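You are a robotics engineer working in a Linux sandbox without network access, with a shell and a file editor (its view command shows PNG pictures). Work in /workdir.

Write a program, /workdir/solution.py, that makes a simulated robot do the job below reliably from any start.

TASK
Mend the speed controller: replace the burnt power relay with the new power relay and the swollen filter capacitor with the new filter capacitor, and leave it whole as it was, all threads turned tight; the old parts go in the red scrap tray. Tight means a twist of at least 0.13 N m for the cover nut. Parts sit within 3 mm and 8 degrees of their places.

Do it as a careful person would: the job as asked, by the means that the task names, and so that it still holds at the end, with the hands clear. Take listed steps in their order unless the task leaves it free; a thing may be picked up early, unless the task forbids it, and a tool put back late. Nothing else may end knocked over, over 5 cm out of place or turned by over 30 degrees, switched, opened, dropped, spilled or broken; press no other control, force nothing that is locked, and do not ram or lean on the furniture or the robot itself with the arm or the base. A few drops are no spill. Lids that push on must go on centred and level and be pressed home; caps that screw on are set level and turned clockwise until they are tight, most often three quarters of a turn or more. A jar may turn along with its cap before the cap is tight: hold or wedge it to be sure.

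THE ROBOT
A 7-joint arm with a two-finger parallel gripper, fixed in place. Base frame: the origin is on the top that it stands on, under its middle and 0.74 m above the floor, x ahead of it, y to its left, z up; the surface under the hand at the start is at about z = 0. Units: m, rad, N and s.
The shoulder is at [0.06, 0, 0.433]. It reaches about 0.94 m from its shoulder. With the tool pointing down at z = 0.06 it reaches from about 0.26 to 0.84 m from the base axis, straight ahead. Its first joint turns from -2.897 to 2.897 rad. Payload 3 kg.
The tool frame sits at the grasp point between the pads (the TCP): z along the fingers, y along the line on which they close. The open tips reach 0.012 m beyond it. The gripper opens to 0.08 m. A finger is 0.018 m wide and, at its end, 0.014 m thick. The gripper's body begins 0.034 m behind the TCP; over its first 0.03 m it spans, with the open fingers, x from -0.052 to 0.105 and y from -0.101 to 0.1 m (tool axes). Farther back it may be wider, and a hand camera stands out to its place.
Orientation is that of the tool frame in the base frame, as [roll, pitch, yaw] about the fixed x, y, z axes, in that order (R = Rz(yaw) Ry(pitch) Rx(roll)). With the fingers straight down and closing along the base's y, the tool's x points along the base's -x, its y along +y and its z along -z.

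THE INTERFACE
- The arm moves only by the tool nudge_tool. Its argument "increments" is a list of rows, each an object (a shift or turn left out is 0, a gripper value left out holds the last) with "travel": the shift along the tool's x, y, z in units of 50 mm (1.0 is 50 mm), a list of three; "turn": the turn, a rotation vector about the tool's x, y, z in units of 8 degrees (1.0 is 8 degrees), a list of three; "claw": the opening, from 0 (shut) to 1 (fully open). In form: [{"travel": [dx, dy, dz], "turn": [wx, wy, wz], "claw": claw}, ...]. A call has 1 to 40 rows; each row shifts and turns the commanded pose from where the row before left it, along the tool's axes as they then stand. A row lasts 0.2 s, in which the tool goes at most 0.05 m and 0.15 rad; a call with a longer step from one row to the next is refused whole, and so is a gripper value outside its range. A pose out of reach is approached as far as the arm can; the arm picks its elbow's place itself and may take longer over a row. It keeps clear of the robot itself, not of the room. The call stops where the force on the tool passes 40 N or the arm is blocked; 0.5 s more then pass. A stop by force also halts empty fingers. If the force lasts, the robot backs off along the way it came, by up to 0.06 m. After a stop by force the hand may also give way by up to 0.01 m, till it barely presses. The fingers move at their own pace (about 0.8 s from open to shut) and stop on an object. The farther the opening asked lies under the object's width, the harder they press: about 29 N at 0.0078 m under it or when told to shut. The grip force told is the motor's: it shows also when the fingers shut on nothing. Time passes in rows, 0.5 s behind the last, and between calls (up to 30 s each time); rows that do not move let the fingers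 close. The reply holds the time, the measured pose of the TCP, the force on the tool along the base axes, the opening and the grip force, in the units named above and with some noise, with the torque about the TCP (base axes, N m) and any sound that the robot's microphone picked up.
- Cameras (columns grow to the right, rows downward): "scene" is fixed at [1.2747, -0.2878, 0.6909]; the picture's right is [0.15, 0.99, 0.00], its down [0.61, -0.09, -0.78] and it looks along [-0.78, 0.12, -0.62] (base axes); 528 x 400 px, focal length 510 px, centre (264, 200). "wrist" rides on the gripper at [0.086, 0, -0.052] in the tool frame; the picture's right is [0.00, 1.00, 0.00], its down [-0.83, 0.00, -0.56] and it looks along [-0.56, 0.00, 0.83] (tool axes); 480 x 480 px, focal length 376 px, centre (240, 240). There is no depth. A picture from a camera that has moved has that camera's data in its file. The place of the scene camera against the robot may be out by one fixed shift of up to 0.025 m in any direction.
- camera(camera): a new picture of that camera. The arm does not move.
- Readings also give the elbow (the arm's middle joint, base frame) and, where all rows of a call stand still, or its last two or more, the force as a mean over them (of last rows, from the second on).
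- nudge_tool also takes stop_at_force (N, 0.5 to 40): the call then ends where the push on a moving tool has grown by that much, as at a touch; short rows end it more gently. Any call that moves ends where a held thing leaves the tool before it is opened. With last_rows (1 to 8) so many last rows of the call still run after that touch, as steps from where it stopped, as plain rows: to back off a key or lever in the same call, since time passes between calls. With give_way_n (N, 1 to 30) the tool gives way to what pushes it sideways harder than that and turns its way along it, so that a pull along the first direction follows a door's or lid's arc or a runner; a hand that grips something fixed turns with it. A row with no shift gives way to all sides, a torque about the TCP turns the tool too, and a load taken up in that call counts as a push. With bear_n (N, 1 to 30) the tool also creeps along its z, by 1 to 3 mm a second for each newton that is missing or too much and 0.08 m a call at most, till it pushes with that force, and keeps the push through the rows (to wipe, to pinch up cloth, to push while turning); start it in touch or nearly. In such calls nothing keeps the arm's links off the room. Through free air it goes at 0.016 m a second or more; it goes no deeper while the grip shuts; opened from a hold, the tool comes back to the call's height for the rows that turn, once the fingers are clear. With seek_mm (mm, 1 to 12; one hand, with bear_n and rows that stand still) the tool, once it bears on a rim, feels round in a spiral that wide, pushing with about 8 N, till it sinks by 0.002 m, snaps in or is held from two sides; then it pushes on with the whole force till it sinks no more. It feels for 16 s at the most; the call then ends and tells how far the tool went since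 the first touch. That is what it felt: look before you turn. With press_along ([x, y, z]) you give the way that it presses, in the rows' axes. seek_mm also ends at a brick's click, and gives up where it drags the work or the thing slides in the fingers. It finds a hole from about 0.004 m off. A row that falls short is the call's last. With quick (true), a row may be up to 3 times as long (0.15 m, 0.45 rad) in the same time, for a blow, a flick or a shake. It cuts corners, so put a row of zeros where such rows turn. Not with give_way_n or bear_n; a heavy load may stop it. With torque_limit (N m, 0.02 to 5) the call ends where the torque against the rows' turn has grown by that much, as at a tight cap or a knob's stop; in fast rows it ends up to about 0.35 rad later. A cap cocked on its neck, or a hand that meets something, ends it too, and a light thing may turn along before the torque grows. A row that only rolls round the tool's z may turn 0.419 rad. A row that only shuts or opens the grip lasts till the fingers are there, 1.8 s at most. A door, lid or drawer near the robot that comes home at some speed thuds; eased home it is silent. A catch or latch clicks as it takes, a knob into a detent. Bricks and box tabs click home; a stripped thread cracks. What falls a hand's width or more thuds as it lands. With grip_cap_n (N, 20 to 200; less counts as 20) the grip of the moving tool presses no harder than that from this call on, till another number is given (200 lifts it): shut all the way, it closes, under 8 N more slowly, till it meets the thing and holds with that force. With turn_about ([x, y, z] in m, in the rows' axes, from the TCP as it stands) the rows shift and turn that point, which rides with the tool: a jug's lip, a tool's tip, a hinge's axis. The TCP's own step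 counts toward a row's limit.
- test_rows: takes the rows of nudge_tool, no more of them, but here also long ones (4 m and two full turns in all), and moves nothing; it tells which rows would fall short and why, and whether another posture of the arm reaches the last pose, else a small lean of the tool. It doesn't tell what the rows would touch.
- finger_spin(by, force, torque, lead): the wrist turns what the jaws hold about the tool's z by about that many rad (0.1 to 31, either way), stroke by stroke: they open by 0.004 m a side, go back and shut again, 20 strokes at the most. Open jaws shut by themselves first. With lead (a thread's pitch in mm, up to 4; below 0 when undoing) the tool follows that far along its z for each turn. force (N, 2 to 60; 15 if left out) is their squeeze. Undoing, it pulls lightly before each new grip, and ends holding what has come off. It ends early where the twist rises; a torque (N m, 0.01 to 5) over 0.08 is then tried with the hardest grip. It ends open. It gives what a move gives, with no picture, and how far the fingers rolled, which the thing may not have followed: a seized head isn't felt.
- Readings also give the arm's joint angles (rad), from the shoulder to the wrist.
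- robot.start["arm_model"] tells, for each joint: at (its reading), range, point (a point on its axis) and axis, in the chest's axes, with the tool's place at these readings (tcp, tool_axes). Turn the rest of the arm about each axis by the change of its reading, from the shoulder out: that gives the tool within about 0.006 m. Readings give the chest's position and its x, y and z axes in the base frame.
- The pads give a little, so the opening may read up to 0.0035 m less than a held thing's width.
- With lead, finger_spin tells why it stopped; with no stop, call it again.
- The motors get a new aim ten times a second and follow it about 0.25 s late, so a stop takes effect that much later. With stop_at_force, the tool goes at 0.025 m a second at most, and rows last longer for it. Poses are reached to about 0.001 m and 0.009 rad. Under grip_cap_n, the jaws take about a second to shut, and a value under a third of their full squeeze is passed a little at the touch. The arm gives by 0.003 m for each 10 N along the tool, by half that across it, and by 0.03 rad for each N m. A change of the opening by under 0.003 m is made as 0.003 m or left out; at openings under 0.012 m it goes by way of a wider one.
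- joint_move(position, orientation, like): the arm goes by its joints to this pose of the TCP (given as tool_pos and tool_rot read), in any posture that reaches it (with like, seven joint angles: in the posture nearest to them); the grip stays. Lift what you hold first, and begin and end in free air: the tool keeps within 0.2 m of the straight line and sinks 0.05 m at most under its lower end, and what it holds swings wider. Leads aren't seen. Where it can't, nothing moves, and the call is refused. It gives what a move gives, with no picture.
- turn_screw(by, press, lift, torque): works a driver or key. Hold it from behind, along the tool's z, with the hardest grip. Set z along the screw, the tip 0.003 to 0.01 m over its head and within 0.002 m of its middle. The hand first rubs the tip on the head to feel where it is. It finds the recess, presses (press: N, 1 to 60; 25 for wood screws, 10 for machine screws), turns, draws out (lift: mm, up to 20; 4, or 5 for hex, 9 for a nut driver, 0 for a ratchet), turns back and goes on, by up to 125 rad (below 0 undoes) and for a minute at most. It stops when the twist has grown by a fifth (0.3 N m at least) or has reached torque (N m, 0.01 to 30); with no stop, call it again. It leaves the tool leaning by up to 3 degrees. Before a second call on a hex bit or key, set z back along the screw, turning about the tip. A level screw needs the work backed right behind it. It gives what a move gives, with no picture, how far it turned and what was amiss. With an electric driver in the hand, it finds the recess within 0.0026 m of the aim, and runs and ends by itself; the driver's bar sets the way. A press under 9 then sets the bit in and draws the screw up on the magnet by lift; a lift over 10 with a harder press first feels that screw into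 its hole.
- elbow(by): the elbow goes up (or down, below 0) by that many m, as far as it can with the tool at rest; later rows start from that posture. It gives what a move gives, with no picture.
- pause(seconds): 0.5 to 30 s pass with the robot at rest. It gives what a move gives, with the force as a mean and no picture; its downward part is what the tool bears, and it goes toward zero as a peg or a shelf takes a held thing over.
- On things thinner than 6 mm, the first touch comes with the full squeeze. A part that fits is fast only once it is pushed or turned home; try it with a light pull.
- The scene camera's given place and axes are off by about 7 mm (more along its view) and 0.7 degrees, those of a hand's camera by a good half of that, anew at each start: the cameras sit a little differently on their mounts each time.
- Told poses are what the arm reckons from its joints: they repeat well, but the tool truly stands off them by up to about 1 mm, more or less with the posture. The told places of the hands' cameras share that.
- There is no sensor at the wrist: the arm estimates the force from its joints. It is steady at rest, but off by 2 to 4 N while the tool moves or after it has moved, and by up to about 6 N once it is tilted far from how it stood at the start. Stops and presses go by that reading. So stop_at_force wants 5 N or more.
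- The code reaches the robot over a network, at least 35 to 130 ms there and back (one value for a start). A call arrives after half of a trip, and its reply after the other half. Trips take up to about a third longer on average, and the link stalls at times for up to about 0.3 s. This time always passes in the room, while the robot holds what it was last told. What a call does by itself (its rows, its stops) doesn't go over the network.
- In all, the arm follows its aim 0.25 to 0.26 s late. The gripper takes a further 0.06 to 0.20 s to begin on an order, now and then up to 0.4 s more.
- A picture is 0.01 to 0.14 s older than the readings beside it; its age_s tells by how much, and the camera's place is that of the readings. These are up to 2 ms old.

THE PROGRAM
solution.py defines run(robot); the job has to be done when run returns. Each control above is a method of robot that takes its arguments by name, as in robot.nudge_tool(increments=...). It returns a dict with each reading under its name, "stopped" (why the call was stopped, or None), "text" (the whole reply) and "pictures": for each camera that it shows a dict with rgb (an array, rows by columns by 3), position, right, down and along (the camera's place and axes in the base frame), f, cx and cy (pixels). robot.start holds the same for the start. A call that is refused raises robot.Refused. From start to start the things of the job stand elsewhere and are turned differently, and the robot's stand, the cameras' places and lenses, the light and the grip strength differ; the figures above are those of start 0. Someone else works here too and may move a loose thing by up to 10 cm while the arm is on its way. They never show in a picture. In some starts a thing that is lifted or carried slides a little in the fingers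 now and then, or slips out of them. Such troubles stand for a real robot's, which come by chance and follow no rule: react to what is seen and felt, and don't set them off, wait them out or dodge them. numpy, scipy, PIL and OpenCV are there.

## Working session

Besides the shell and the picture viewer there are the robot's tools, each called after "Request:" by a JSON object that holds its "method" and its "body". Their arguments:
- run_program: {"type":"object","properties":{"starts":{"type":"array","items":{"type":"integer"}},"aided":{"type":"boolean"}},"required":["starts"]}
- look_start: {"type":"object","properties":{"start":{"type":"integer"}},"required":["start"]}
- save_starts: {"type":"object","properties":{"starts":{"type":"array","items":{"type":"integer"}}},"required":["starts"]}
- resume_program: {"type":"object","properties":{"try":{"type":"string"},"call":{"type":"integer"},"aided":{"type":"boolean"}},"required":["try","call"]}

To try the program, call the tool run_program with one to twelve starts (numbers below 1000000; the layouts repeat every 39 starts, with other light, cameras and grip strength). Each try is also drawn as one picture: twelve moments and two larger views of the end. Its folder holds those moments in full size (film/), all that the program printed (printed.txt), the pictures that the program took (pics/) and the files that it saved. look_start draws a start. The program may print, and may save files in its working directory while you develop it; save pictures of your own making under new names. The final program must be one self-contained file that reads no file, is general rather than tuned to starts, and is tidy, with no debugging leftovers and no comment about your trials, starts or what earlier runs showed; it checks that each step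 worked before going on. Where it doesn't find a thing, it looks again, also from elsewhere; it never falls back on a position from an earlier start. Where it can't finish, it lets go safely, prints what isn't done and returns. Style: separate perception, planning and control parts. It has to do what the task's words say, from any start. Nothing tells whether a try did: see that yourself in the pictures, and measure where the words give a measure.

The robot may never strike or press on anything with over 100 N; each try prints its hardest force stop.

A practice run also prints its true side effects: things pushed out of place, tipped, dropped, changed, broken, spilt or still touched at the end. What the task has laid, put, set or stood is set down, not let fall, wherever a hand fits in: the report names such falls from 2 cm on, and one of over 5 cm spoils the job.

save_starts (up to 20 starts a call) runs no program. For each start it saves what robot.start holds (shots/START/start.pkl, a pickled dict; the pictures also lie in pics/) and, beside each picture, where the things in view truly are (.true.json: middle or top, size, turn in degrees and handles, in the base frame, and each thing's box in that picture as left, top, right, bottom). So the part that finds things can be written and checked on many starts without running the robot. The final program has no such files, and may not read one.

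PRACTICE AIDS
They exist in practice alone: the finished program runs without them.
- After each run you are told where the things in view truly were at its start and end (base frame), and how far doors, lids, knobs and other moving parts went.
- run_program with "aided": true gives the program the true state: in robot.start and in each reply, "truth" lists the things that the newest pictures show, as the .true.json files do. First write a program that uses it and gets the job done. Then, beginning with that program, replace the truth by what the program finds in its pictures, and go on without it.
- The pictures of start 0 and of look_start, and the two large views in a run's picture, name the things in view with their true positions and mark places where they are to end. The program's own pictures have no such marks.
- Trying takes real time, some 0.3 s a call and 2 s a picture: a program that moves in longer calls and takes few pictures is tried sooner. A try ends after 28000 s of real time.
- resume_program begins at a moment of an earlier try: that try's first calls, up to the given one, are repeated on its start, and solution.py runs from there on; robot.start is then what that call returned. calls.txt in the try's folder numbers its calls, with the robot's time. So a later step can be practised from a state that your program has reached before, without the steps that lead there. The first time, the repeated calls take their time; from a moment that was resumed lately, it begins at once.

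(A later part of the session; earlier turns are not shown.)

```bash
cd /workdir && cat src/30_kin.py src/32_plan.py
```

```text
# ------------------------------------------------------------------------------------------------
# Planning
# ------------------------------------------------------------------------------------------------

class Kinematics:
    """The arm's joints, for many postures at once."""

    LIMIT_MARGIN = 0.08
    STRAIGHTEST_ELBOW = 0.72

    def __init__(self, start):
        model = start["arm_model"]
        chest = frame(start["chest position"], np.array(start["chest axes"]).T)
        self.rest = np.array(model["at"])
        self.low, self.high = np.array(model["range"]).T + np.array([[1], [-1]]) * self.LIMIT_MARGIN
        self.low[3] = self.STRAIGHTEST_ELBOW
        self.points = carry(chest, model["point"])
        self.axes = unit(np.array(model["axis"]) @ chest[:3, :3].T)
        self.tool = chest @ frame(model["tcp"], turn(turn_vector(np.array(model["tool_axes"]).T)))
        self.cross = np.array([np.cross(np.eye(3), axis) for axis in self.axes])

    def forward(self, postures):
        """The tool poses, and a point on each joint's axis and its direction."""
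        count = len(postures)
        change = (postures - self.rest)[:, :, None, None]
        turns = np.eye(3) + np.sin(change) * self.cross + (1 - np.cos(change)) * (self.cross @ self.cross)
        rotation, offset = np.tile(np.eye(3), (count, 1, 1)), np.zeros((count, 3))
        points, axes = np.zeros((2, count, 7, 3))
        for joint in range(7):
            points[:, joint] = rotation @ self.points[joint] + offset
            axes[:, joint] = rotation @ self.axes[joint]
            rotation = rotation @ turns[:, joint]
            offset = points[:, joint] - rotation @ self.points[joint]
        poses = np.tile(np.eye(4), (count, 1, 1))
        poses[:, :3, :3] = rotation @ self.tool[:3, :3]
        poses[:, :3, 3] = rotation @ self.tool[:3, 3] + offset
        return poses, points, axes

    def solve(self, poses, seed=None):
        """Postures with the elbow up for these tool poses, and whether each one gets there."""
        poses = np.asarray(poses)
        postures = self._guess(poses) if seed is None else np.broadcast_to(seed, (len(poses), 7))
        for sweep in range(36):
            postures = np.clip(postures, self.low, self.high)
            reached, points, axes = self.forward(postures)
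            twist = Rotation.from_matrix(poses[:, :3, :3] @ reached[:, :3, :3].transpose(0, 2, 1))
            error = np.hstack([poses[:, :3, 3] - reached[:, :3, 3], 0.3 * twist.as_rotvec()])
            lever = np.cross(axes, reached[:, None, :3, 3] - points)
            transposed = np.concatenate([lever, 0.3 * axes], axis=2)
            jacobian = transposed.transpose(0, 2, 1)
            wish = np.maximum(0, self.low + 0.25 - postures) - np.maximum(0, postures - self.high + 0.25)
            wish[:, 3] = 0
            wish[:, 2] -= 0.4 * postures[:, 2]
            wish *= sweep < 26
            left = error[:, :, None] - jacobian @ wish[:, :, None]
            step = wish + (transposed @ np.linalg.solve(jacobian @ transposed + 1e-4 * np.eye(6), left))[..., 0]
            postures = postures + step / np.maximum(1, np.abs(step).max(axis=1, keepdims=True) / 0.4)
        postures = np.clip(postures, self.low, self.high)
        return postures, (np.linalg.norm(error, axis=1) < 4e-4) & (np.abs(postures[:, 2]) < 0.8)

    def _guess(self, poses):
        bearing = np.arctan2(poses[:, 1, 3], poses[:, 0, 3] - self.points[0, 0])
        heading = np.arctan2(-poses[:, 0, 1], poses[:, 1, 1])
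        middle = (self.low[6] + self.high[6]) / 2
        postures = np.tile([0, 0.7, 0, 1.8, 0, 0.7, 0], (len(poses), 1))
        postures[:, 0] = bearing
        postures[:, 6] = (bearing - heading - middle + np.pi) % (2 * np.pi) - np.pi + middle
        return postures

    def strain(self, postures):
        """How awkward the postures are: 0 well inside all limits, about 1 at one or with the wrist straight."""
        room = np.c_[np.minimum(postures - self.low, self.high - postures), np.abs(postures[:, 5])]
        return (np.maximum(0, 1 - room / 0.35) ** 2).sum(axis=1) + 0.3 * np.abs(postures[:, 2])


def skin(near, far, spacing):
    """Points on the walls and ends of a prism between two four-cornered faces."""
    near, far = np.array(near, float), np.array(far, float)
    counts = [2 + int(np.linalg.norm(edge) / spacing) for edge in
              (near[1] - near[0], near[3] - near[0], far[0] - near[0])]
    a, b, c = (part.reshape(-1, 1) for part in np.meshgrid(*(np.linspace(0, 1, n) for n in counts)))
    ends = [(1 - b) * ((1 - a) * face[0] + a * face[1]) + b * ((1 - a) * face[3] + a * face[2])
            for face in (near, far)]
    return ((1 - c) * ends[0] + c * ends[1])[((a % 1 == 0) | (b % 1 == 0) | (c % 1 == 0))[:, 0]]


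def slab(z, x_range, y_range):
    (x0, x1), (y0, y1) = x_range, y_range
    return [(x0, y0, z), (x1, y0, z), (x1, y1, z), (x0, y1, z)]


CAMERA_CORNERS = [(0.094, -0.049), (0.106, -0.067), (0.087, -0.081), (0.074, -0.062)]
HAND_BODY = np.vstack([
    skin(slab(-0.034, (-0.02, 0.02), (-0.1, 0.1)), slab(-0.06, (-0.025, 0.025), (-0.101, 0.101)), 0.009),
    skin(slab(-0.075, (-0.028, 0.028), (-0.1, 0.1)), slab(-0.105, (-0.032, 0.032), (-0.1, 0.1)), 0.02),
    skin(slab(-0.044, (-0.052, -0.029), (-0.016, 0.016)), slab(-0.08, (-0.052, -0.029), (-0.016, 0.016)), 0.01),
    skin([(x, -0.013, z) for x, z in CAMERA_CORNERS], [(x, 0.013, z) for x, z in CAMERA_CORNERS], 0.009),
    skin(slab(-0.07, (0.07, 0.08), (-0.008, 0.008)), slab(-0.095, (0.03, 0.04), (-0.008, 0.008)), 0.012),
    skin(slab(-0.12, (-0.04, 0.04), (-0.09, 0.04)), slab(-0.17, (-0.04, 0.04), (-0.09, 0.04)), 0.025),
])


def finger_points(opening):
    """Points on both fingers in the tool frame."""
    inner = opening / 2
    finger = skin(slab(0.012, (-0.009, 0.009), (inner, inner + 0.014)),
                  slab(-0.034, (-0.011, 0.011), (inner, inner + 0.026)), 0.008)
    return np.vstack([finger, finger * [1, -1, 1]])


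def nearest(points, blocks, sight=0.03):
    """For each set of points, the least distance to any block, up to the range of sight."""
    least = np.full(points.shape[:-1], sight)
    for block in blocks:
        low = points[..., 2] < block.top + sight
        least[low] = np.minimum(least[low], block.distance(points[low]))
    return least.min(axis=-1)


def carry_each(poses, points):
    return points @ poses[:, :3, :3].transpose(0, 2, 1) + poses[:, None, :3, 3]


class Planner:
    """Chooses poses of the hand that the arm reaches and that keep clear of all things."""

    def __init__(self, kinematics, world):
        self.kinematics, self.world = kinematics, world

    def arm_room(self, postures, blocks):
        """The clearance of the wrist and the forearm, taken as a chain of balls."""
        poses, joints, _ = self.kinematics.forward(postures)
        flange = poses[:, :3, 3] - 0.21 * poses[:, :3, 2]
        balls = [(flange, 0.065), (flange - 0.045 * poses[:, :3, 2], 0.055), (joints[:, 4], 0.075)]
        balls += [(joints[:, 4] + share * (joints[:, 3] - joints[:, 4]), 0.11) for share in (0.2, 0.45)]
        return np.min([nearest(middle[:, None], blocks, radius + 0.03) - radius for middle, radius in balls], axis=0)

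    def room(self, poses, postures, opening, but=()):
        """The clearance of the hand and the arm in each pose.

        The finger tips may come close to the ground; they only have to stay above it.
        """
        ground, blocks = self.world.ground(), self.world.obstacles(but)
        fingers = carry_each(poses, finger_points(opening))
        return np.min([nearest(carry_each(poses, HAND_BODY), ground + blocks),
                       nearest(fingers, blocks) + 0.002,
                       np.where(nearest(fingers, ground) > 0.001, 0.03, -1),
                       self.arm_room(postures, ground + blocks)], axis=0)

    def rate(self, poses, opening, but=(), least=0.004, hover=0.0):
        """A cost for each pose, endless where the hand cannot be, and the postures."""
        poses = np.asarray(poses)
        postures, good = self.kinematics.solve(poses)
        if hover and good.any():
            above = poses[good]
            above[:, 2, 3] += hover
            good[good] = self.kinematics.solve(above, postures[good])[1]
        cost = np.full(len(poses), np.inf)
        if good.any():
            room = self.room(poses[good], postures[good], opening, but)
            tight = np.maximum(0, 1 - (room - least) / 0.016) ** 2
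            cost[good] = np.where(room >= least, 2 * tight + self.kinematics.strain(postures[good]), np.inf)
        return cost, postures

    def viewpoint(self, target, distance, posture, mount, tilts, unlike=(), along=(0, 0, -1)):
        """A pose of the hand from which its camera sees the target well, or None.

        The target shows a little above the middle of the picture. Directions of view near
        `along` are preferred, and those near the ones in `unlike` are avoided.
        """
        sight = unit(mount[:3, 2] - 0.1 * mount[:3, 1])
        poses, costs = [], []
        for heading, tilt, reach in itertools.product(np.arange(0, 360, 20), tilts, (1, 1.25, 1.6)):
            axes = hand_axes(heading * DEG, tilt * DEG)
            way = axes @ sight
            poses.append(frame(target - reach * distance * way - axes @ mount[:3, 3], axes))
            alike = sum(max(0, 1 - np.arccos(min(1, way @ other)) / (40 * DEG)) for other in unlike)
            costs.append(3 * (reach - 1) + 8 * alike + 3 * (1 - way @ along))
        poses = np.array(poses)
        cost, postures = self.rate(poses, 0.08, least=0.02)
        cost += costs + 0.4 * np.abs(postures - posture).max(axis=1)
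        around = target + 0.012 * np.array([X, -X, Y, -Y])
        blocks = [block for block in self.world.obstacles() if block.distance(target) > 0.012]
        for index in np.nonzero(np.isfinite(cost))[0]:
            eye = carry(poses[index], mount[:3, 3])
            cost[index] += 5 * np.any([block.hides(eye, around) for block in blocks], axis=0).mean()
        return poses[np.argmin(cost)] if np.isfinite(cost.min()) else None

    def views_from_above(self, height, x=0.0):
        """Upright poses over the controller that differ by quarter turns of the last joint alone."""
        place = carry(self.world.bench, (x, 0, height))
        bearing = np.arctan2(place[1], place[0] - self.kinematics.points[1, 0])
        poses = [frame(place, hand_axes(bearing - roll)) for roll in (-3.1, -1.55, 0, 1.55)]
        return [pose for pose, cost in zip(poses, self.rate(poses, 0.08)[0]) if np.isfinite(cost)]

    def sweep(self, start, end):
        """The postures through which the joints run from start to end."""
        return np.linspace(start, end, 6 + int(np.abs(end - start).max() / 0.05))

    def sweep_room(self, start, end, opening):
        """The clearance of the hand and its load all along a run of the joints; a deep dip counts as a tight spot."""
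        postures = self.sweep(start, end)
        poses = self.kinematics.forward(postures)[0]
        dip = poses[[0, -1], 2, 3].min() - poses[:, 2, 3]
        room = np.minimum(self.room(poses, postures, opening), np.maximum(0.004, 0.052 - dip))
        load = self.world.held()
        if load:
            x, y, z = load.kind.half
            points = carry(load.in_hand, skin(slab(-z, (-x, x), (-y, y)), slab(z, (-x, x), (-y, y)), 0.01))
            room = np.minimum(room, nearest(carry_each(poses, points), self.world.ground() + self.world.obstacles()))
        return room

    def chains(self, start, end):
        """Ways between two stations, each a pose and a posture: straight, then by ever higher ones."""
        yield [start, end]
        lower = min(start[0][2, 3], end[0][2, 3])
        halfway = (start[1] + end[1]) / 2
        middle = self.kinematics.forward(halfway[None])[0][0]
        upright = frame(middle[:3, 3], least_turn(middle[:3, 2], -Z) @ middle[:3, :3])
        raised = [[], [], []]
        for height in lower + np.array([0.025, 0.05, 0.075, 0.1, 0.14, 0.19, 0.25, 0.32]):
            poses = [shifted(pose, (height - pose[2, 3]) * Z) for pose in (start[0], upright, end[0])]
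            postures, good = self.kinematics.solve(poses, [start[1], halfway, end[1]])
            good &= height > np.array([start[0][2, 3], 0, end[0][2, 3]]) + 0.005
            raised = [[(poses[index], postures[index])] if good[index] else raised[index] for index in range(3)]
            yield [start, *raised[0], *raised[2], end]
            if height > lower + 0.06:
                yield [start, *raised[0], *raised[1], *raised[2], end]

    def route(self, posture, goal, opening):
        """The stations by which the joints take the hand to the goal, as low as is safe."""
        (end,), (good,) = self.kinematics.solve([goal])
        if not good:
            raise Setback("a pose is out of reach")
        best, chosen = -np.inf, None
        for chain in self.chains((self.kinematics.forward(posture[None])[0][0], posture), (goal, end)):
            rooms = [self.sweep_room(a[1], b[1], opening) for a, b in zip(chain, chain[1:])]
            wanted = np.full(len(rooms), 0.012)
            wanted[0] = min(wanted[0], rooms[0][0] - 0.002)
            wanted[-1] = min(wanted[-1], rooms[-1][-1] - 0.002)
            least = np.array([room.min() for room in rooms])
            if (least >= wanted).all():
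                return chain[1:]
            if (least >= np.minimum(wanted, 0.003)).all() and (least - wanted).min() > best:
                best, chosen = (least - wanted).min(), chain[1:]
        if chosen is None:
            raise Setback("there is no free way for the arm")
        return chosen
```

```bash
cd /workdir && cat src/34_grasp.py src/40_arm.py
```

```text
PAD = 0.0065  # how far beyond the TCP the used part of the pads has its middle
HOVER = 0.06
GRIP_PLAYS, RELEASE_PLAY = (0.016, 0.01), 0.008
SMALL_TILTS, ALL_TILTS = (0, -8, 8, -16, -24), (0, -6, 6, -12, 12, -18, 18, -24, 24, -32, 32, 40, 48)
QUARTER_TURN_TILTS = (-36, -30, -24, 44, 50, 56)


def tip_drop(axes, up=Z):
    """How far the finger tips reach below the middle of the pads."""
    return (0.012 - PAD) * abs(up @ axes[:, 2]) + 0.009 * abs(up @ axes[:, 0])


def hand_on(point, axes):
    """The tool pose with the middle of the pads at that point."""
    return frame(point - PAD * axes[:, 2], axes)


def closing_ways(kind, pose):
    """The directions near the level along which the jaws can close on a thing, with its width."""
    axes = pose[:3, :3].T
    if kind is COVER:
        ways = [(axes[1], 2 * FAN_HALF)]
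    elif not kind.is_round:
        ways = list(zip(axes, 2 * kind.half))
    elif abs(pose[2, 2]) > 0.7:
        ways = [(turn(step * 20 * DEG * axes[2]) @ axes[0], 2 * kind.half[0]) for step in range(9)]
    else:
        ways = [(unit(np.cross(axes[2], Z)), 2 * kind.half[0]), (axes[2], 2 * kind.half[2])]
    return [(sign * way, width) for way, width in ways for sign in (1, -1) if abs(way[2]) < 0.72]


class Grasp:
    """A way to hold a thing, and its own direction that is to point up when it is let go.

    The jaws may stand askew to its faces; they then need a span that is more than its width.
    """

    def __init__(self, in_hand, width, up, cost=0.0, askew=0.0, span=None):
        self.in_hand, self.width, self.up, self.cost = in_hand, width, up, cost
        self.askew, self.span = askew, span or width
        self.opening = None

    def tool(self, pose):
        """The tool pose for a pose of the thing."""
        return pose @ inverse(self.in_hand)


def grasps_on(kind, pose, tilts, quarter_turn=False, askews=(0,), raises=(0,)):
    """Grasps on a thing at that pose: to carry it as it lies, or to turn its top a quarter turn upward."""
    up = pose[:3, :3] @ kind.up(pose)
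    if kind.is_round and abs(pose[2, 2]) > 0.7:
        askews = (0,)
    grasps, lean_cost = [], 0 if quarter_turn else 1 / 3 if kind is COVER else 1 / 12
    for (closing, width), tilt in itertools.product(closing_ways(kind, pose), tilts):
        down = unit(closing * (up @ closing) - up)
        axes = np.c_[np.cross(closing, down), closing, down] @ turn(tilt * DEG * Y)
        ups = [up]
        if quarter_turn:
            ups.append(unit(down * (axes[:, 2] @ down) - axes[:, 2]))
            if (ups[1] - up) @ pose[:3, 2] < 0.5:
                continue
        point = pose[:3, 3].copy()
        for way in ups:
            half = kind.extent(pose, way)
            wanted = half + FAN_HEIGHT / 2 if kind is COVER else 0.0 if quarter_turn else half - 0.011
            point += max(wanted, tip_drop(axes, way) + 0.0022 - half) * way
        for askew, extra in itertools.product(askews, raises):
            if extra == 0 or (point - pose[:3, 3]) @ up + extra - tip_drop(axes, up) < kind.extent(pose, up) - 0.009:
                cost = lean_cost * abs(tilt) + abs(askew) / 12 + extra / 0.004
                tool = hand_on(point + extra * up, turn(askew * DEG * Z) @ axes)
                span = 2 * kind.extent(pose, tool[:3, 1]) if askew else width
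                grasps.append(Grasp(inverse(tool) @ pose, width, ups[-1] @ pose[:3, :3], cost, askew * DEG, span))
    return grasps


class Strokes:
    """How the hand turns a nut: to and fro about the upright between two headings, at one tilt."""

    def __init__(self, tilt, low, high):
        self.tilt, self.low, self.high = tilt, low, high
        self.span = high - low

    def pose(self, nut_place, heading):
        axes = hand_axes(heading, self.tilt)
        return hand_on(nut_place + (tip_drop(axes) - 0.0042) * Z, axes)

    def arc(self, pose, nut_place, angle):
        """The poses by which the hand turns from a pose about the nut's axis; above 0 undoes."""
        count = 1 + int(abs(angle) / (0.12 if self.tilt else 0.3))
        return [level(nut_place, part) @ frame(-nut_place) @ pose for part in np.linspace(0, angle, count + 1)[1:]]


class TaskPlanner(Planner):
    """Chooses how to take a thing and where to put it.

    A goal is a pose of the thing together with a cost.
    """

    def rank(self, thing, grasps):
        """The grasps that the hand can make, cheapest first; each is given its opening and its whole cost."""
        ranked = []
        for span in {round(grasp.span, 3) for grasp in grasps}:
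            group = [grasp for grasp in grasps if round(grasp.span, 3) == span]
            tools = [grasp.tool(thing.pose) for grasp in group]
            costs = np.array([self.rate(tools, span + play, [thing], 0.003, HOVER)[0] + 0.6 * index
                              for index, play in enumerate(GRIP_PLAYS)])
            for grasp, options in zip(group, costs.T):
                grasp.opening, grasp.cost = span + GRIP_PLAYS[np.argmin(options)], grasp.cost + options.min()
            ranked += [grasp for grasp in group if np.isfinite(grasp.cost)]
        return sorted(ranked, key=lambda grasp: grasp.cost)

    def best_goal(self, thing, grasp, goals):
        """The cost and the pose of the best goal to which the grasp can bring the thing.

        Finger tips that stand out a little below the thing may touch down before it.
        """
        if not goals:
            return np.inf, None
        poses, extras = zip(*goals)
        opening = grasp.span + RELEASE_PLAY
        tools = np.array([grasp.tool(pose) for pose in poses])
        floors = np.array([pose[2, 3] - thing.kind.extent(pose) for pose in poses])
        short = np.clip(floors + 0.0015 - carry_each(tools, finger_points(opening))[..., 2].min(axis=1), 0, 0.007)
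        tools[:, 2, 3] += short
        costs = self.rate(tools, opening, [thing], 0.002, HOVER)[0] + extras + short / 0.002
        return costs.min(), poses[np.argmin(costs)]

    def choose(self, thing, grasps, goals_for):
        """The grasp with which the thing is best taken and brought to a goal, or None."""
        best, chosen = np.inf, None
        for tried, grasp in enumerate(self.rank(thing, grasps)):
            if grasp.cost >= best or (chosen and tried >= 6):
                break
            cost = grasp.cost + self.best_goal(thing, grasp, goals_for(grasp))[0]
            if cost < best:
                best, chosen = cost, grasp
        return chosen

    def lies_clear(self, thing):
        """Whether a thing lies apart from all others."""
        x, y, z = thing.kind.half
        points = carry(thing.pose, skin(slab(-z, (-x, x), (-y, y)), slab(z, (-x, x), (-y, y)), 0.01))
        return nearest(points, self.world.obstacles([thing])) > 0.008

    def footing(self, outlines):
        """For sets of points round a footprint, the height of the floor; NaN unless it is flat and bare."""
        floor = self.world.ground_height(outlines)
        bare = (self.world.chart.read(self.world.bare_table, outlines) > 0.5).mean(axis=1) > 0.9
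        return np.where((floor > 0).all(axis=1) | ((floor == 0).all(axis=1) & bare), floor[:, 0], np.nan)

    def crowding(self, thing, footprints, wanted):
        """A cost for how near other things stand to each footprint.

        The wanted distances are those to low things, to tall things and to the parts still to be fetched.
        """
        world = self.world
        blocks = world.obstacles([thing])
        awaited = [block for part in (world.new_relay, world.new_capacitor)
                   if part in world.loose() and part is not thing and part.pose is not None for block in part.blocks()]
        cost = 0
        for group, distance in zip((blocks, [block for block in blocks if block.top > 0.045], awaited), wanted):
            room = nearest(footprints + 0.015 * Z, group, distance)
            cost += np.where(room > 0.012, 3 * (1 - room / distance) ** 2, np.inf)
        return cost

    def bench_places(self, thing, step):
        """Places on a grid over the bench, with a cost for the way there and for an awkward reach."""
        places = bench_chart(self.world.bench, step).points.reshape(-1, 3)
        reach = np.hypot(places[:, 0] - self.kinematics.points[1, 0], places[:, 1])
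        cost = 3 * np.linalg.norm(places - thing.place, axis=1) + 15 * np.maximum(0, np.abs(reach - 0.54) - 0.14)
        return places[reach < 0.86], cost[reach < 0.86]

    def spots(self, thing, count=8):
        """Free places for a small thing, well apart from each other, each with a cost.

        The table's edge is shunned, room is left for the cover while it is still to come off,
        and a red nut is rather not carried over the red tray.
        """
        world = self.world
        places, cost = self.bench_places(thing, 0.02)
        footprints, outlines, verges = (places[:, None] + np.c_[circle(radius, 12), np.zeros(12)]
                                        for radius in (0.018, 0.025, 0.075))
        floor = self.footing(outlines)
        cost += np.where(np.isnan(floor), np.inf, floor == 0) + self.crowding(thing, footprints, (0.05, 0.1, 0.1))
        brink = (world.ground_height(verges) == 0) & (world.chart.read(world.bare_table, verges) < 0.5)
        cost += 2 * brink.mean(axis=1)
        if world.cover.fitted and world.old_relay.fitted:
            cost += 6 * (nearest(footprints + 0.015 * Z, self.cover_berth()) < 0.025)
        if thing.kind is NUT and world.tray.pose is not None:
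            ways = np.linspace(places, thing.place, 20, axis=1) * [1, 1, 0]
            cost += 2.5 * (nearest(ways + world.tray.place[2] * Z, world.tray.blocks()) < 0.02)
        spots = []
        while len(spots) < count and np.isfinite(cost.min()):
            best = np.argmin(cost)
            spots.append((places[best] + floor[best] * Z, cost[best]))
            cost[np.linalg.norm(places - places[best], axis=1) < 0.05] = np.inf
        return spots

    def tray_spots(self, thing):
        """Free places on the floor of the tray, each with a cost."""
        tray = self.world.tray
        others = self.world.obstacles(but=[thing, tray])
        spots = []
        for x, y in itertools.product((-0.03, 0.03, 0), (0, -0.014, 0.014)):
            place = carry(tray.pose, (x, y, TRAY_WALL - TRAY.half[2]))
            room = nearest((place + 0.01 * Z)[None], others, 0.04)
            if room > 0.023:
                spots.append((place, 50 * (0.04 - room) + 30 * abs(y) + (x == 0)))
        return spots

    def cover_goals(self, cover):
        """Free places where the cover stands flat on the jig or on the table."""
        places, way = self.bench_places(cover, 0.01)
        x, y = np.meshgrid(np.linspace(-1, 1, 9), np.linspace(-1, 1, 7))
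        grid = np.c_[x.ravel(), y.ravel(), np.zeros(x.size)]
        goals = []
        for yaw in yaw_of(self.world.bench) + np.array([0, 90, 20, 70, -20, -70]) * DEG:
            outline, footprint = (carry(level((0, 0, 0), yaw), grid * (COVER.half + margin)) for margin in (0.006, 0))
            floor = self.footing(places[:, None] + outline)
            flat = np.nonzero(~np.isnan(floor))[0]
            cost = way[flat] + self.crowding(cover, places[flat, None] + footprint, (0.03, 0.04, 0.12))
            for rank in range(0, min(np.isfinite(cost).sum(), 120), 6):
                best = np.argsort(cost)[rank]
                middle = places[flat[best]] + (floor[flat[best]] + COVER_HALF_HEIGHT) * Z
                goals += [(level(middle, yaw + flip), cost[best]) for flip in (0, np.pi)]
        return goals

    def cover_berth(self):
        """A list with the room that the cover would take if it were set aside now."""
        cover = self.world.cover
        goals = self.cover_goals(cover)
        grasp = self.choose(cover, grasps_on(COVER, cover.pose, SMALL_TILTS), lambda grasp: goals)
        return [Block(self.best_goal(cover, grasp, goals)[1], -COVER.half, COVER.half)] if grasp else []

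    @staticmethod
    def goals_on(spots, kind, grasp, headings=12):
        """Goals on the spots, with the grasp's direction up, or not quite if the hand would lean far."""
        back = -grasp.in_hand[2, :3]
        lean = np.arccos(np.clip(back @ grasp.up, -1, 1))
        goals = []
        for short in (0, 7 * DEG, 13 * DEG) if lean > 30 * DEG else (0,):
            up = turn(short * unit(np.cross(grasp.up, back) + 1e-12)) @ grasp.up
            tipped = frame(rotation=least_turn(up, Z) if up[2] > -0.9 else least_turn(-up, Z) @ turn(np.pi * X))
            for (place, cost), yaw in itertools.product(spots, np.arange(headings) * 2 * np.pi / headings):
                goals.append((level(place + kind.extent(tipped) * Z, yaw) @ tipped, cost + short / (9 * DEG)))
        return goals

    def serving(self, thing, grasps, goals_for):
        """Those grasps with which the thing could be brought to a goal, best first."""
        costs = [grasp.cost + self.best_goal(thing, grasp, goals_for(grasp))[0] for grasp in grasps]
        return [grasps[index] for index in np.argsort(costs) if np.isfinite(costs[index])]

    def staging_goals(self, thing, grasps):
        """Goals at which the thing, the way up it is, would lie well for one of these grasps."""
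        if thing.kind is COVER:
            goals = self.cover_goals(thing)
        else:
            flat = thing.kind.resting(frame(rotation=thing.pose[:3, :3]), 0.0)
            goals = [(level(place, yaw) @ flat, cost) for place, cost in self.spots(thing, 10)
                     for yaw in np.arange(0, 360, 24) * DEG]
        if not goals or not grasps:
            return []
        following = np.min([self.rate([grasp.tool(pose) for pose, _ in goals], grasp.width + 0.03, [thing], 0.003)[0]
                            for grasp in grasps[:4]], axis=0)
        return [(pose, cost + min(more, 20)) for (pose, cost), more in zip(goals, following)]

    def strokes(self, nut, place):
        """The strokes, as upright and as long as may be, that turn a nut at that place."""
        step = 0.1
        bearing = np.arctan2(place[1], place[0] - self.kinematics.points[1, 0])
        headings = bearing + np.arange(-22, 23) * step
        best, chosen = -np.inf, None
        for tilt in np.array([0, -8, -14, -20, -26]) * DEG:
            poses = [Strokes(tilt, 0, 0).pose(place, heading) for heading in headings]
            cost, postures = self.rate(poses, 0.034, [nut, self.world.cover], 0.001, HOVER)
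            good = np.isfinite(cost) & (postures[:, 3] > self.kinematics.low[3] + 0.05)
            good[1:] &= np.abs(np.diff(postures[:, 6])) < 1
            for first, last in itertools.combinations(range(len(headings)), 2):
                if 10 <= last - first <= 36 and good[first:last + 1].all():
                    worth = (last - first) * step + 6 * tilt - 0.001 * abs(headings[first] + headings[last] - 2 * bearing)
                    if worth > best:
                        best, chosen = worth, Strokes(tilt, headings[first], headings[last])
        if chosen is None:
            raise Setback(f"the hand cannot turn the {nut.name}")
        return chosen

    def side_view(self, hover, point, opening):
        """A second pose from which to see a point: the first turned about it, or else raised."""
        turned = [level(point, angle) @ frame(-point) @ hover for angle in (1.5, -1.5, 0.9, -0.9)]
        poses = turned + [shifted(hover, 0.05 * Z)]
        cost, postures = self.rate(poses + [hover], opening, least=0.01)
        cost = cost[:-1] + [0, 0, 1, 1, 4] + 9 * (np.abs(postures[:-1] - postures[-1]).max(axis=1) > 2)
        return poses[np.argmin(cost)] if np.isfinite(cost.min()) else hover


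# ------------------------------------------------------------------------------------------------
# Control
# ------------------------------------------------------------------------------------------------

class Arm:
    """Sends the moves, and keeps the latest readings and the commanded pose (the aim)."""

    FULL_OPENING = 0.08
    GIVE = 0.03  # rad for each N m

    def __init__(self, robot):
        self.robot = robot
        self.sounds = ""
        self.note(robot.start)
        self.aim = self.pose

    def note(self, reply):
        self.pose = frame(reply["tool_pos"], Rotation.from_euler("xyz", reply["tool_rot"]).as_matrix())
        self.posture = np.array(reply["joint angles"])
        self.opening = reply["opening"]
        self.sounds += str(reply.get("heard", ""))
        self.stopped = reply["stopped"]

    def call(self, control, **arguments):
        try:
            self.note(getattr(self.robot, control)(**arguments))
        except self.robot.Refused as refusal:
            raise Setback(f"a move was refused ({refusal})")

    def follow(self, path, claw=None, rest=0, **options):
        """Set the jaws, run through the poses and rest for some rows; tell whether nothing stopped the hand."""
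        poses = [self.aim, *path]
        steps = [inverse(start) @ end for start, end in zip(poses, poses[1:])]
        rows = [{"travel": (step[:3, 3] / 0.05).round(7).tolist(),
                 "turn": (turn_vector(step[:3, :3]) / (8 * DEG)).round(7).tolist()} for step in steps] + [{}] * rest
        if claw is not None:
            rows.insert(0, {"claw": min(1.0, claw / self.FULL_OPENING)})
        for first in range(0, len(rows), 40):
            self.call("nudge_tool", increments=rows[first:first + 40], **options)
            if self.stopped:
                way = unit(poses[-1][:3, 3] - poses[0][:3, 3] + 1e-12)
                on_line = shifted(poses[-1], way * (way @ (self.pose[:3, 3] - poses[-1][:3, 3])))
                self.aim = on_line if "line" in self.stopped else self.pose
                return False
        self.aim = poses[-1]
        return True

    @staticmethod
    def line(start, goal, speed):
        """The poses, one for each row, on the straight way to a goal."""
        distance, angle = gap(start, goal)
        count = 1 + int(max(distance / (0.2 * speed), angle / 0.12))
        whole = np.r_[goal[:3, 3] - start[:3, 3], turn_vector(goal[:3, :3] @ start[:3, :3].T)]
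        return [nudged(start, share * whole) for share in np.linspace(0, 1, count + 1)[1:]]

    def glide(self, goal, speed=0.1, **options):
        return self.follow(self.line(self.aim, goal, speed), **options)

    def trust_readings(self, share):
        """In free air, put part of what the hand is off its aim down to the reckoning of the aim."""
        off = np.r_[self.pose[:3, 3] - self.aim[:3, 3], turn_vector(self.pose[:3, :3] @ self.aim[:3, :3].T)]
        self.aim = nudged(self.aim, share * off)

    def swing(self, path, posture):
        """Go to the path's end by the joints, or along it by rows if that is refused; tell whether it got there."""
        goal = path[-1]
        try:
            self.call("joint_move", position=goal[:3, 3].tolist(), like=posture.tolist(),
                      orientation=Rotation.from_matrix(goal[:3, :3]).as_euler("xyz").tolist())
            self.aim = goal
        except Setback:
            self.follow([pose for start, end in zip([self.aim] + path, path) for pose in self.line(start, end, 0.15)])
        distance, angle = gap(self.pose, goal)
        if self.stopped or distance > 0.01 or angle > 0.1:
            self.aim = self.pose
            return False
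        return True

    def claw(self, opening, **options):
        self.follow([], claw=opening, **options)

    def rest(self, rows=1):
        self.follow([], rest=rows)

    def picture(self, camera):
        return self.robot.camera(camera=camera)["pictures"][camera]


class Hand:
    """Moves the hand among the things, and knows whether it still holds its load."""

    def __init__(self, arm, planner, world):
        self.arm, self.planner, self.world = arm, planner, world
        self.grasp = None

    def check_load(self):
        load = self.world.held()
        if load and self.arm.opening < self.grasp.width - 0.007:
            load.pose = self.arm.pose @ load.in_hand
            load.lose()
            raise Setback(f"the {load.name} slipped out of the fingers")

    def check_move(self, arrived):
        if not arrived and self.world.held():
            self.arm.rest(2)
        self.check_load()
        if not arrived:
            raise Setback("the hand did not get through")

    def travel(self, goal):
        """Go round or over all that is in the way."""
        for pose, posture in self.planner.route(self.arm.posture, goal, self.arm.opening):
            path = self.planner.kinematics.forward(self.planner.sweep(self.arm.posture, posture))[0]
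            self.check_move(self.arm.swing([*path[2:-2:2], pose], posture))

    def move(self, goal, speed=0.1, **options):
        """Go straight through free air."""
        self.check_move(self.arm.glide(goal, speed, **options))

    def rise(self, height=HOVER, speed=0.06):
        self.move(shifted(self.arm.aim, height * Z), speed)

    def steady(self, goal):
        """Come to rest in free air, as exactly at the goal as the joints' friction allows."""
        self.move(goal, 0.05, rest=2)
        for _ in range(3):
            if np.linalg.norm((self.arm.pose - goal)[:2, 3]) < 0.0004:
                break
            self.arm.trust_readings(0.5)
            self.move(goal, rest=2)

    def lower(self, goal, beyond=0.0, force=6):
        """Feel the way down to the goal, and up to so far beyond it; give the height that is left."""
        for target, speed in ((shifted(goal, 0.006 * Z), 0.025), (shifted(goal, -beyond * Z), 0.008)):
            stops = []
            while self.arm.aim[2, 3] > target[2, 3] and not self.arm.glide(target, speed, stop_at_force=force):
                self.check_load()
                stops.append(self.arm.pose[2, 3] - goal[2, 3])
                if stops[-1] < 0.0015 or (len(stops) > 1 and stops[-2] - stops[-1] < 0.001):
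                    return stops[-1]
        self.check_load()
        return self.arm.pose[2, 3] - goal[2, 3]

    def grip(self, thing, grasp):
        """Shut the jaws on a thing; standing askew, they may turn it straight or hold it by its edges."""
        self.arm.claw(0.0, rest=1)
        held = self.arm.opening + 0.001
        if not grasp.width - 0.003 < held < grasp.span + 0.003:
            raise Setback(f"the jaws missed the {thing.name}")
        turned = grasp.askew * (held < (grasp.width + grasp.span) / 2)
        self.hold(thing, grasp, inverse(self.arm.pose) @ nudged(thing.pose, np.r_[0, 0, 0, turned * Z]))

    def hold(self, thing, grasp, in_hand):
        self.grasp, thing.fitted = grasp, False
        thing.in_hand = grasp.in_hand = in_hand

    def release(self):
        load = self.world.held()
        load.pose, load.in_hand = self.arm.pose @ load.in_hand, None
        self.arm.claw(self.arm.opening + 0.001 + RELEASE_PLAY, rest=1)
```

```bash
cd /workdir && cat src/42_scout.py src/50_job.py
```

```text
class Scout:
    """Takes the cameras to where they see what is needed, and keeps the world up to date."""

    SWEEP = (0.28, 0.04, -0.15)

    def __init__(self, hand, start):
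        self.hand, self.arm, self.planner, self.world = hand, hand.arm, hand.planner, hand.world
        self.cast, self.correction = colour_cast([start["pictures"]["wrist"]]), np.eye(4)
        self.told_mount = inverse(self.arm.pose) @ View(start["pictures"]["wrist"], self.cast).told

    @property
    def mount(self):
        return self.told_mount @ self.correction

    def snap(self):
        """A picture of the hand camera, blind where the fingers and their load show."""
        self.arm.rest()
        self.hand.check_load()
        view = View(self.arm.picture("wrist"), self.cast, self.correction)
        for finger in np.split(finger_points(self.arm.opening), 2):
            view.shade(view.blind, carry(self.arm.pose, finger))
        load = self.world.held()
        if load:
            view.shade(view.blind, Block(self.arm.pose @ load.in_hand, -load.kind.half, load.kind.half).edge_points())
        return view

    def look_from(self, poses):
        views = []
        for pose in poses:
            self.hand.travel(pose)
            views.append(self.snap())
        return views

    def look_at(self, target, distance, tilts, **wishes):
        """A list with a view of the target, or an empty one if the camera gets to no place for it."""
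        pose = self.planner.viewpoint(target, distance, self.arm.posture, self.mount, tilts, **wishes)
        if pose is not None and self.arm.opening < 0.07 and not self.world.held():
            self.arm.claw(self.arm.FULL_OPENING)
        return self.look_from([] if pose is None else [pose])

    def overview(self, y=-0.03, distance=0.4, tilts=(17, 26, 34), **wishes):
        sweep = sorted(self.SWEEP, reverse=carry(inverse(self.world.bench), self.arm.pose[:3, 3])[0] > 0.06)
        return [view for x in sweep
                for view in self.look_at(carry(self.world.bench, (x, y, 0.01)), distance, tilts, **wishes)]

    def sight_controller(self):
        """The bench frame, roughly: from the scene camera, or else from the hand camera's look round."""
        picture = self.arm.picture("scene")
        yield from find_controller([View(picture, colour_cast([picture]))])
        for bearing in (0, -0.6, 0.6, -1.1, 1.1):
            self.world.bench = None
            target = carry(level((0, 0, 0), bearing), (0.66, 0, 0.05))
            yield from find_controller(self.look_at(target, 0.5, (0, 17, 34)))

    def find_bench(self):
        """Find the closed controller, calibrate the hand camera on it and map the bench."""
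        world = self.world
        self.correction = np.eye(4)
        self.hand.rise(max(0.0, 0.36 - self.arm.pose[2, 3]), 0.15)
        for rough in self.sight_controller():
            world.assume_closed(rough)
            overview = self.overview()
            cast = colour_cast([{"rgb": view.rgb * self.cast} for view in overview])
            for view in overview:
                view.rgb *= np.float32(self.cast / cast)
            self.cast = cast
            benches = [bench for view in overview[1::-1] for bench in find_controller([view])]
            if benches:
                break
        else:
            raise Setback("the controller is nowhere to be seen")
        world.assume_closed(benches[0])
        world.leaflet = map_table(overview, world.bench)[2]
        views = self.look_from(self.planner.views_from_above(0.17) + self.planner.views_from_above(0.21, 0.06)[-1:])
        correction, bench, matched = calibrate(views, world.bench)
        if matched < 0.7:
            raise Setback("the controller does not look as it should")
        self.correction = correction
        for view in overview:
            view.pose = view.told @ correction
        world.assume_closed(bench)
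        world.chart, world.bare_table, world.leaflet = map_table(overview, bench)
        self.take_stock(overview)

    def take_stock(self, views):
        """Strike off the loose things that have left their places, and search for all that are lost.

        What lay in the tray is first looked for where the tray would have taken it.
        """
        world, tray = self.world, self.world.tray
        if tray.pose is not None and has_gone(tray, views, world):
            moved = look_for(tray, views, world)
            for thing in world.loose():
                if moved is not None and thing is not tray and world.in_tray(thing.pose):
                    ways = [moved @ level((0, 0, 0), yaw) @ inverse(tray.pose) for yaw in (0, np.pi)]
                    thing.pose = max(ways, key=np.trace) @ thing.pose
            tray.pose = moved
        for thing in world.loose():
            if thing.pose is not None and has_gone(thing, views, world):
                thing.lose()
        for thing in world.loose():
            if thing.pose is None:
                thing.find(look_for(thing, views, world))

    def survey(self):
        """Look over the bench, and again from other sides as long as something is missing."""
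        ahead, left = self.world.bench[:3, 0], self.world.bench[:3, 1]
        sides = [dict(), dict(y=0.03, distance=0.3, tilts=(0, 17), along=left),
                 dict(y=-0.12, distance=0.3, tilts=(0, 17), along=-ahead), dict(tilts=(-10, 0), along=ahead)]
        for side in sides:
            self.take_stock(self.overview(**side))
            if all(thing.pose is not None for thing in self.world.loose()):
                return

    def require(self, thing):
        if thing.pose is None:
            self.survey()
        if thing.pose is None:
            raise Setback(f"the {thing.name} is nowhere to be seen")

    def inspect(self, thing):
        """Measure a loose thing from close by, from above and from both ends; give the views."""
        self.require(thing)
        distance = 0.3 if thing.kind in (COVER, TRAY) else 0.19
        views = self.look_at(thing.place, distance, (17, 34))
        for sign in (1, -1):
            thing.find(look_for(thing, views, self.world, thing.place))
            axis = thing.pose[:3, 2] if abs(thing.pose[2, 2]) < 0.7 else self.world.bench[:3, 0]
            ways = [unit(thing.place - view.eye) for view in views]
            axis = axis * np.sign(axis @ thing.place if sign > 0 or not ways else -axis @ ways[-1])
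            views += self.look_at(thing.place, distance, (-15, 0), unlike=ways, along=axis)
        seen = look_for(thing, views, self.world, thing.place)
        thing.find(seen)
        if seen is None or has_gone(thing, views[-1:], self.world):
            thing.lose()
            raise Setback(f"the {thing.name} is not where it was")
        return views

    def recheck(self, thing):
        """From where the hand hovers, make sure of a thing's place and correct it."""
        study = Study([self.snap()], thing.kind, thing.place, self.world.obstacles(but=[thing]))
        pose = study.fit(thing.pose, ON_THE_LEVEL)
        distance, angle = gap(pose, thing.pose)
        alike = study.matched(pose) > 0.45 or (thing.kind is not COVER and study.likeness(pose)[0] > 0.7)
        if not alike or distance > 0.008 or angle > 0.25:
            if not thing.fitted:
                thing.lose()
            raise Setback(f"the {thing.name} is not where it was")
        thing.pose = pose

    def measure_load(self):
        """Measure how the held thing lies in the fingers; tell how well the picture matches."""
        load = self.world.held()
        view = self.snap()
        view.pose, view.blind = self.mount, 0 * view.blind
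        if load.kind is COVER:
            for finger in np.split(finger_points(self.arm.opening), 2):
                view.shade(view.blind, finger)
        in_hand, matched = measure_in_jaws(view, load.kind, load.in_hand, -self.arm.pose[2, :3])
        self.hand.hold(load, self.hand.grasp, in_hand)
        return matched

    def measure_fixture(self, kind, pose, hovers, but=()):
        """The pose of something upright on the controller, as seen from poses close to those of the work."""
        blocks = [block for block in self.world.obstacles(but) if block.top > pose[2, 3] + 0.001]
        study = Study(self.look_from(hovers), kind, pose[:3, 3], blocks)
        found = study.fit(pose, UPRIGHT, (0.005, 0.003, 0.0015, 0.0008))
        return found if study.matched(found) > 0.45 else None


# ------------------------------------------------------------------------------------------------
# The job
# ------------------------------------------------------------------------------------------------

class Repair:
    """The steps of the job. Each may be begun anew from whatever state a setback has left."""

    TRIES = 7

    def __init__(self, robot):
        self.world = World()
        planner = TaskPlanner(Kinematics(robot.start), self.world)
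        self.hand = Hand(Arm(robot), planner, self.world)
        self.scout = Scout(self.hand, robot.start)
        self.mechanic = Mechanic(self.hand, self.scout)

    def steps(self):
        world = self.world
        first, second = world.nuts
        return [("find the controller", self.scout.find_bench),
                ("take off the first nut", lambda: self.take_off_nut(first)),
                ("take off the second nut", lambda: self.take_off_nut(second)),
                ("take off the cover", self.set_cover_aside),
                ("scrap the burnt relay", lambda: self.scrap(world.old_relay)),
                ("fit the new relay", lambda: self.fit(world.new_relay, RELAY_SOCKET, RELAY_PLACE)),
                ("scrap the swollen capacitor", lambda: self.scrap(world.old_capacitor)),
                ("fit the new capacitor", lambda: self.fit(world.new_capacitor, CAPACITOR_SOCKET, CAPACITOR_PLACE)),
                ("put the cover back", self.close),
                ("tighten the first nut", lambda: self.fasten(first, STUD_X)),
                ("tighten the second nut", lambda: self.fasten(second, -STUD_X)),
                ("check the bench", self.check)]

    def take_off_nut(self, nut):
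        if nut.fitted:
            self.mechanic.unscrew(nut)
            self.mechanic.put_down(self.mechanic.parking(nut))
        else:
            self.scout.inspect(nut)
            if self.world.on_controller(nut):
                self.mechanic.bring(nut, self.mechanic.parking(nut))

    def set_cover_aside(self):
        """See to it that the cover lies apart from the controller and all other things."""
        cover = self.world.cover
        self.scout.survey()
        self.scout.require(cover)
        if not self.hand.planner.lies_clear(cover):
            if not cover.fitted:
                self.scout.inspect(cover)
            self.mechanic.bring(cover, self.mechanic.parking(cover))

    def scrap(self, part):
        """Lay an old part in the tray."""
        planner = self.hand.planner
        self.scout.survey()
        self.scout.require(self.world.tray)
        if not part.fitted:
            self.scout.inspect(part)
        if not self.world.in_tray(part.pose):
            spots = planner.tray_spots(part)
            self.mechanic.bring(part, lambda grasp: planner.goals_on(spots, part.kind, grasp))

    def fit(self, part, socket, place):
        if not part.fitted:
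            self.mechanic.plug_in(part, socket, place)

    def close(self):
        if not self.world.cover.fitted:
            self.set_cover_aside()
            self.mechanic.refit_cover()

    def fasten(self, nut, stud_x):
        if nut.fitted:
            strokes = self.mechanic.come_to_nut(nut, undoing=False)
        else:
            strokes = self.mechanic.start_nut(nut, stud_x)
        self.mechanic.tighten(nut, strokes)

    def check(self):
        for part in (self.world.old_relay, self.world.old_capacitor):
            self.scrap(part)

    def attempt(self, name, step):
        """Try a step until it works, a limited number of times; tell whether it did."""
        for tries in range(self.TRIES):
            try:
                if tries:
                    self.mechanic.let_go(anywhere=tries > 1)
                step()
                return True
            except Setback as setback:
                print(f"{name}: {setback}")
        return False

    def carry_out(self):
        """Do all steps; give the names of those that are not done."""
        steps = self.steps()
        while steps and self.attempt(*steps[0]):
            steps.pop(0)
        if steps:
            self.attempt("let go", lambda: self.mechanic.let_go(anywhere=True))
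        return [name for name, _ in steps]


def run(robot):
    repair = Repair(robot)
    left = repair.carry_out()
    print("Not done: " + "; ".join(left) if left else "The controller is mended.")
```

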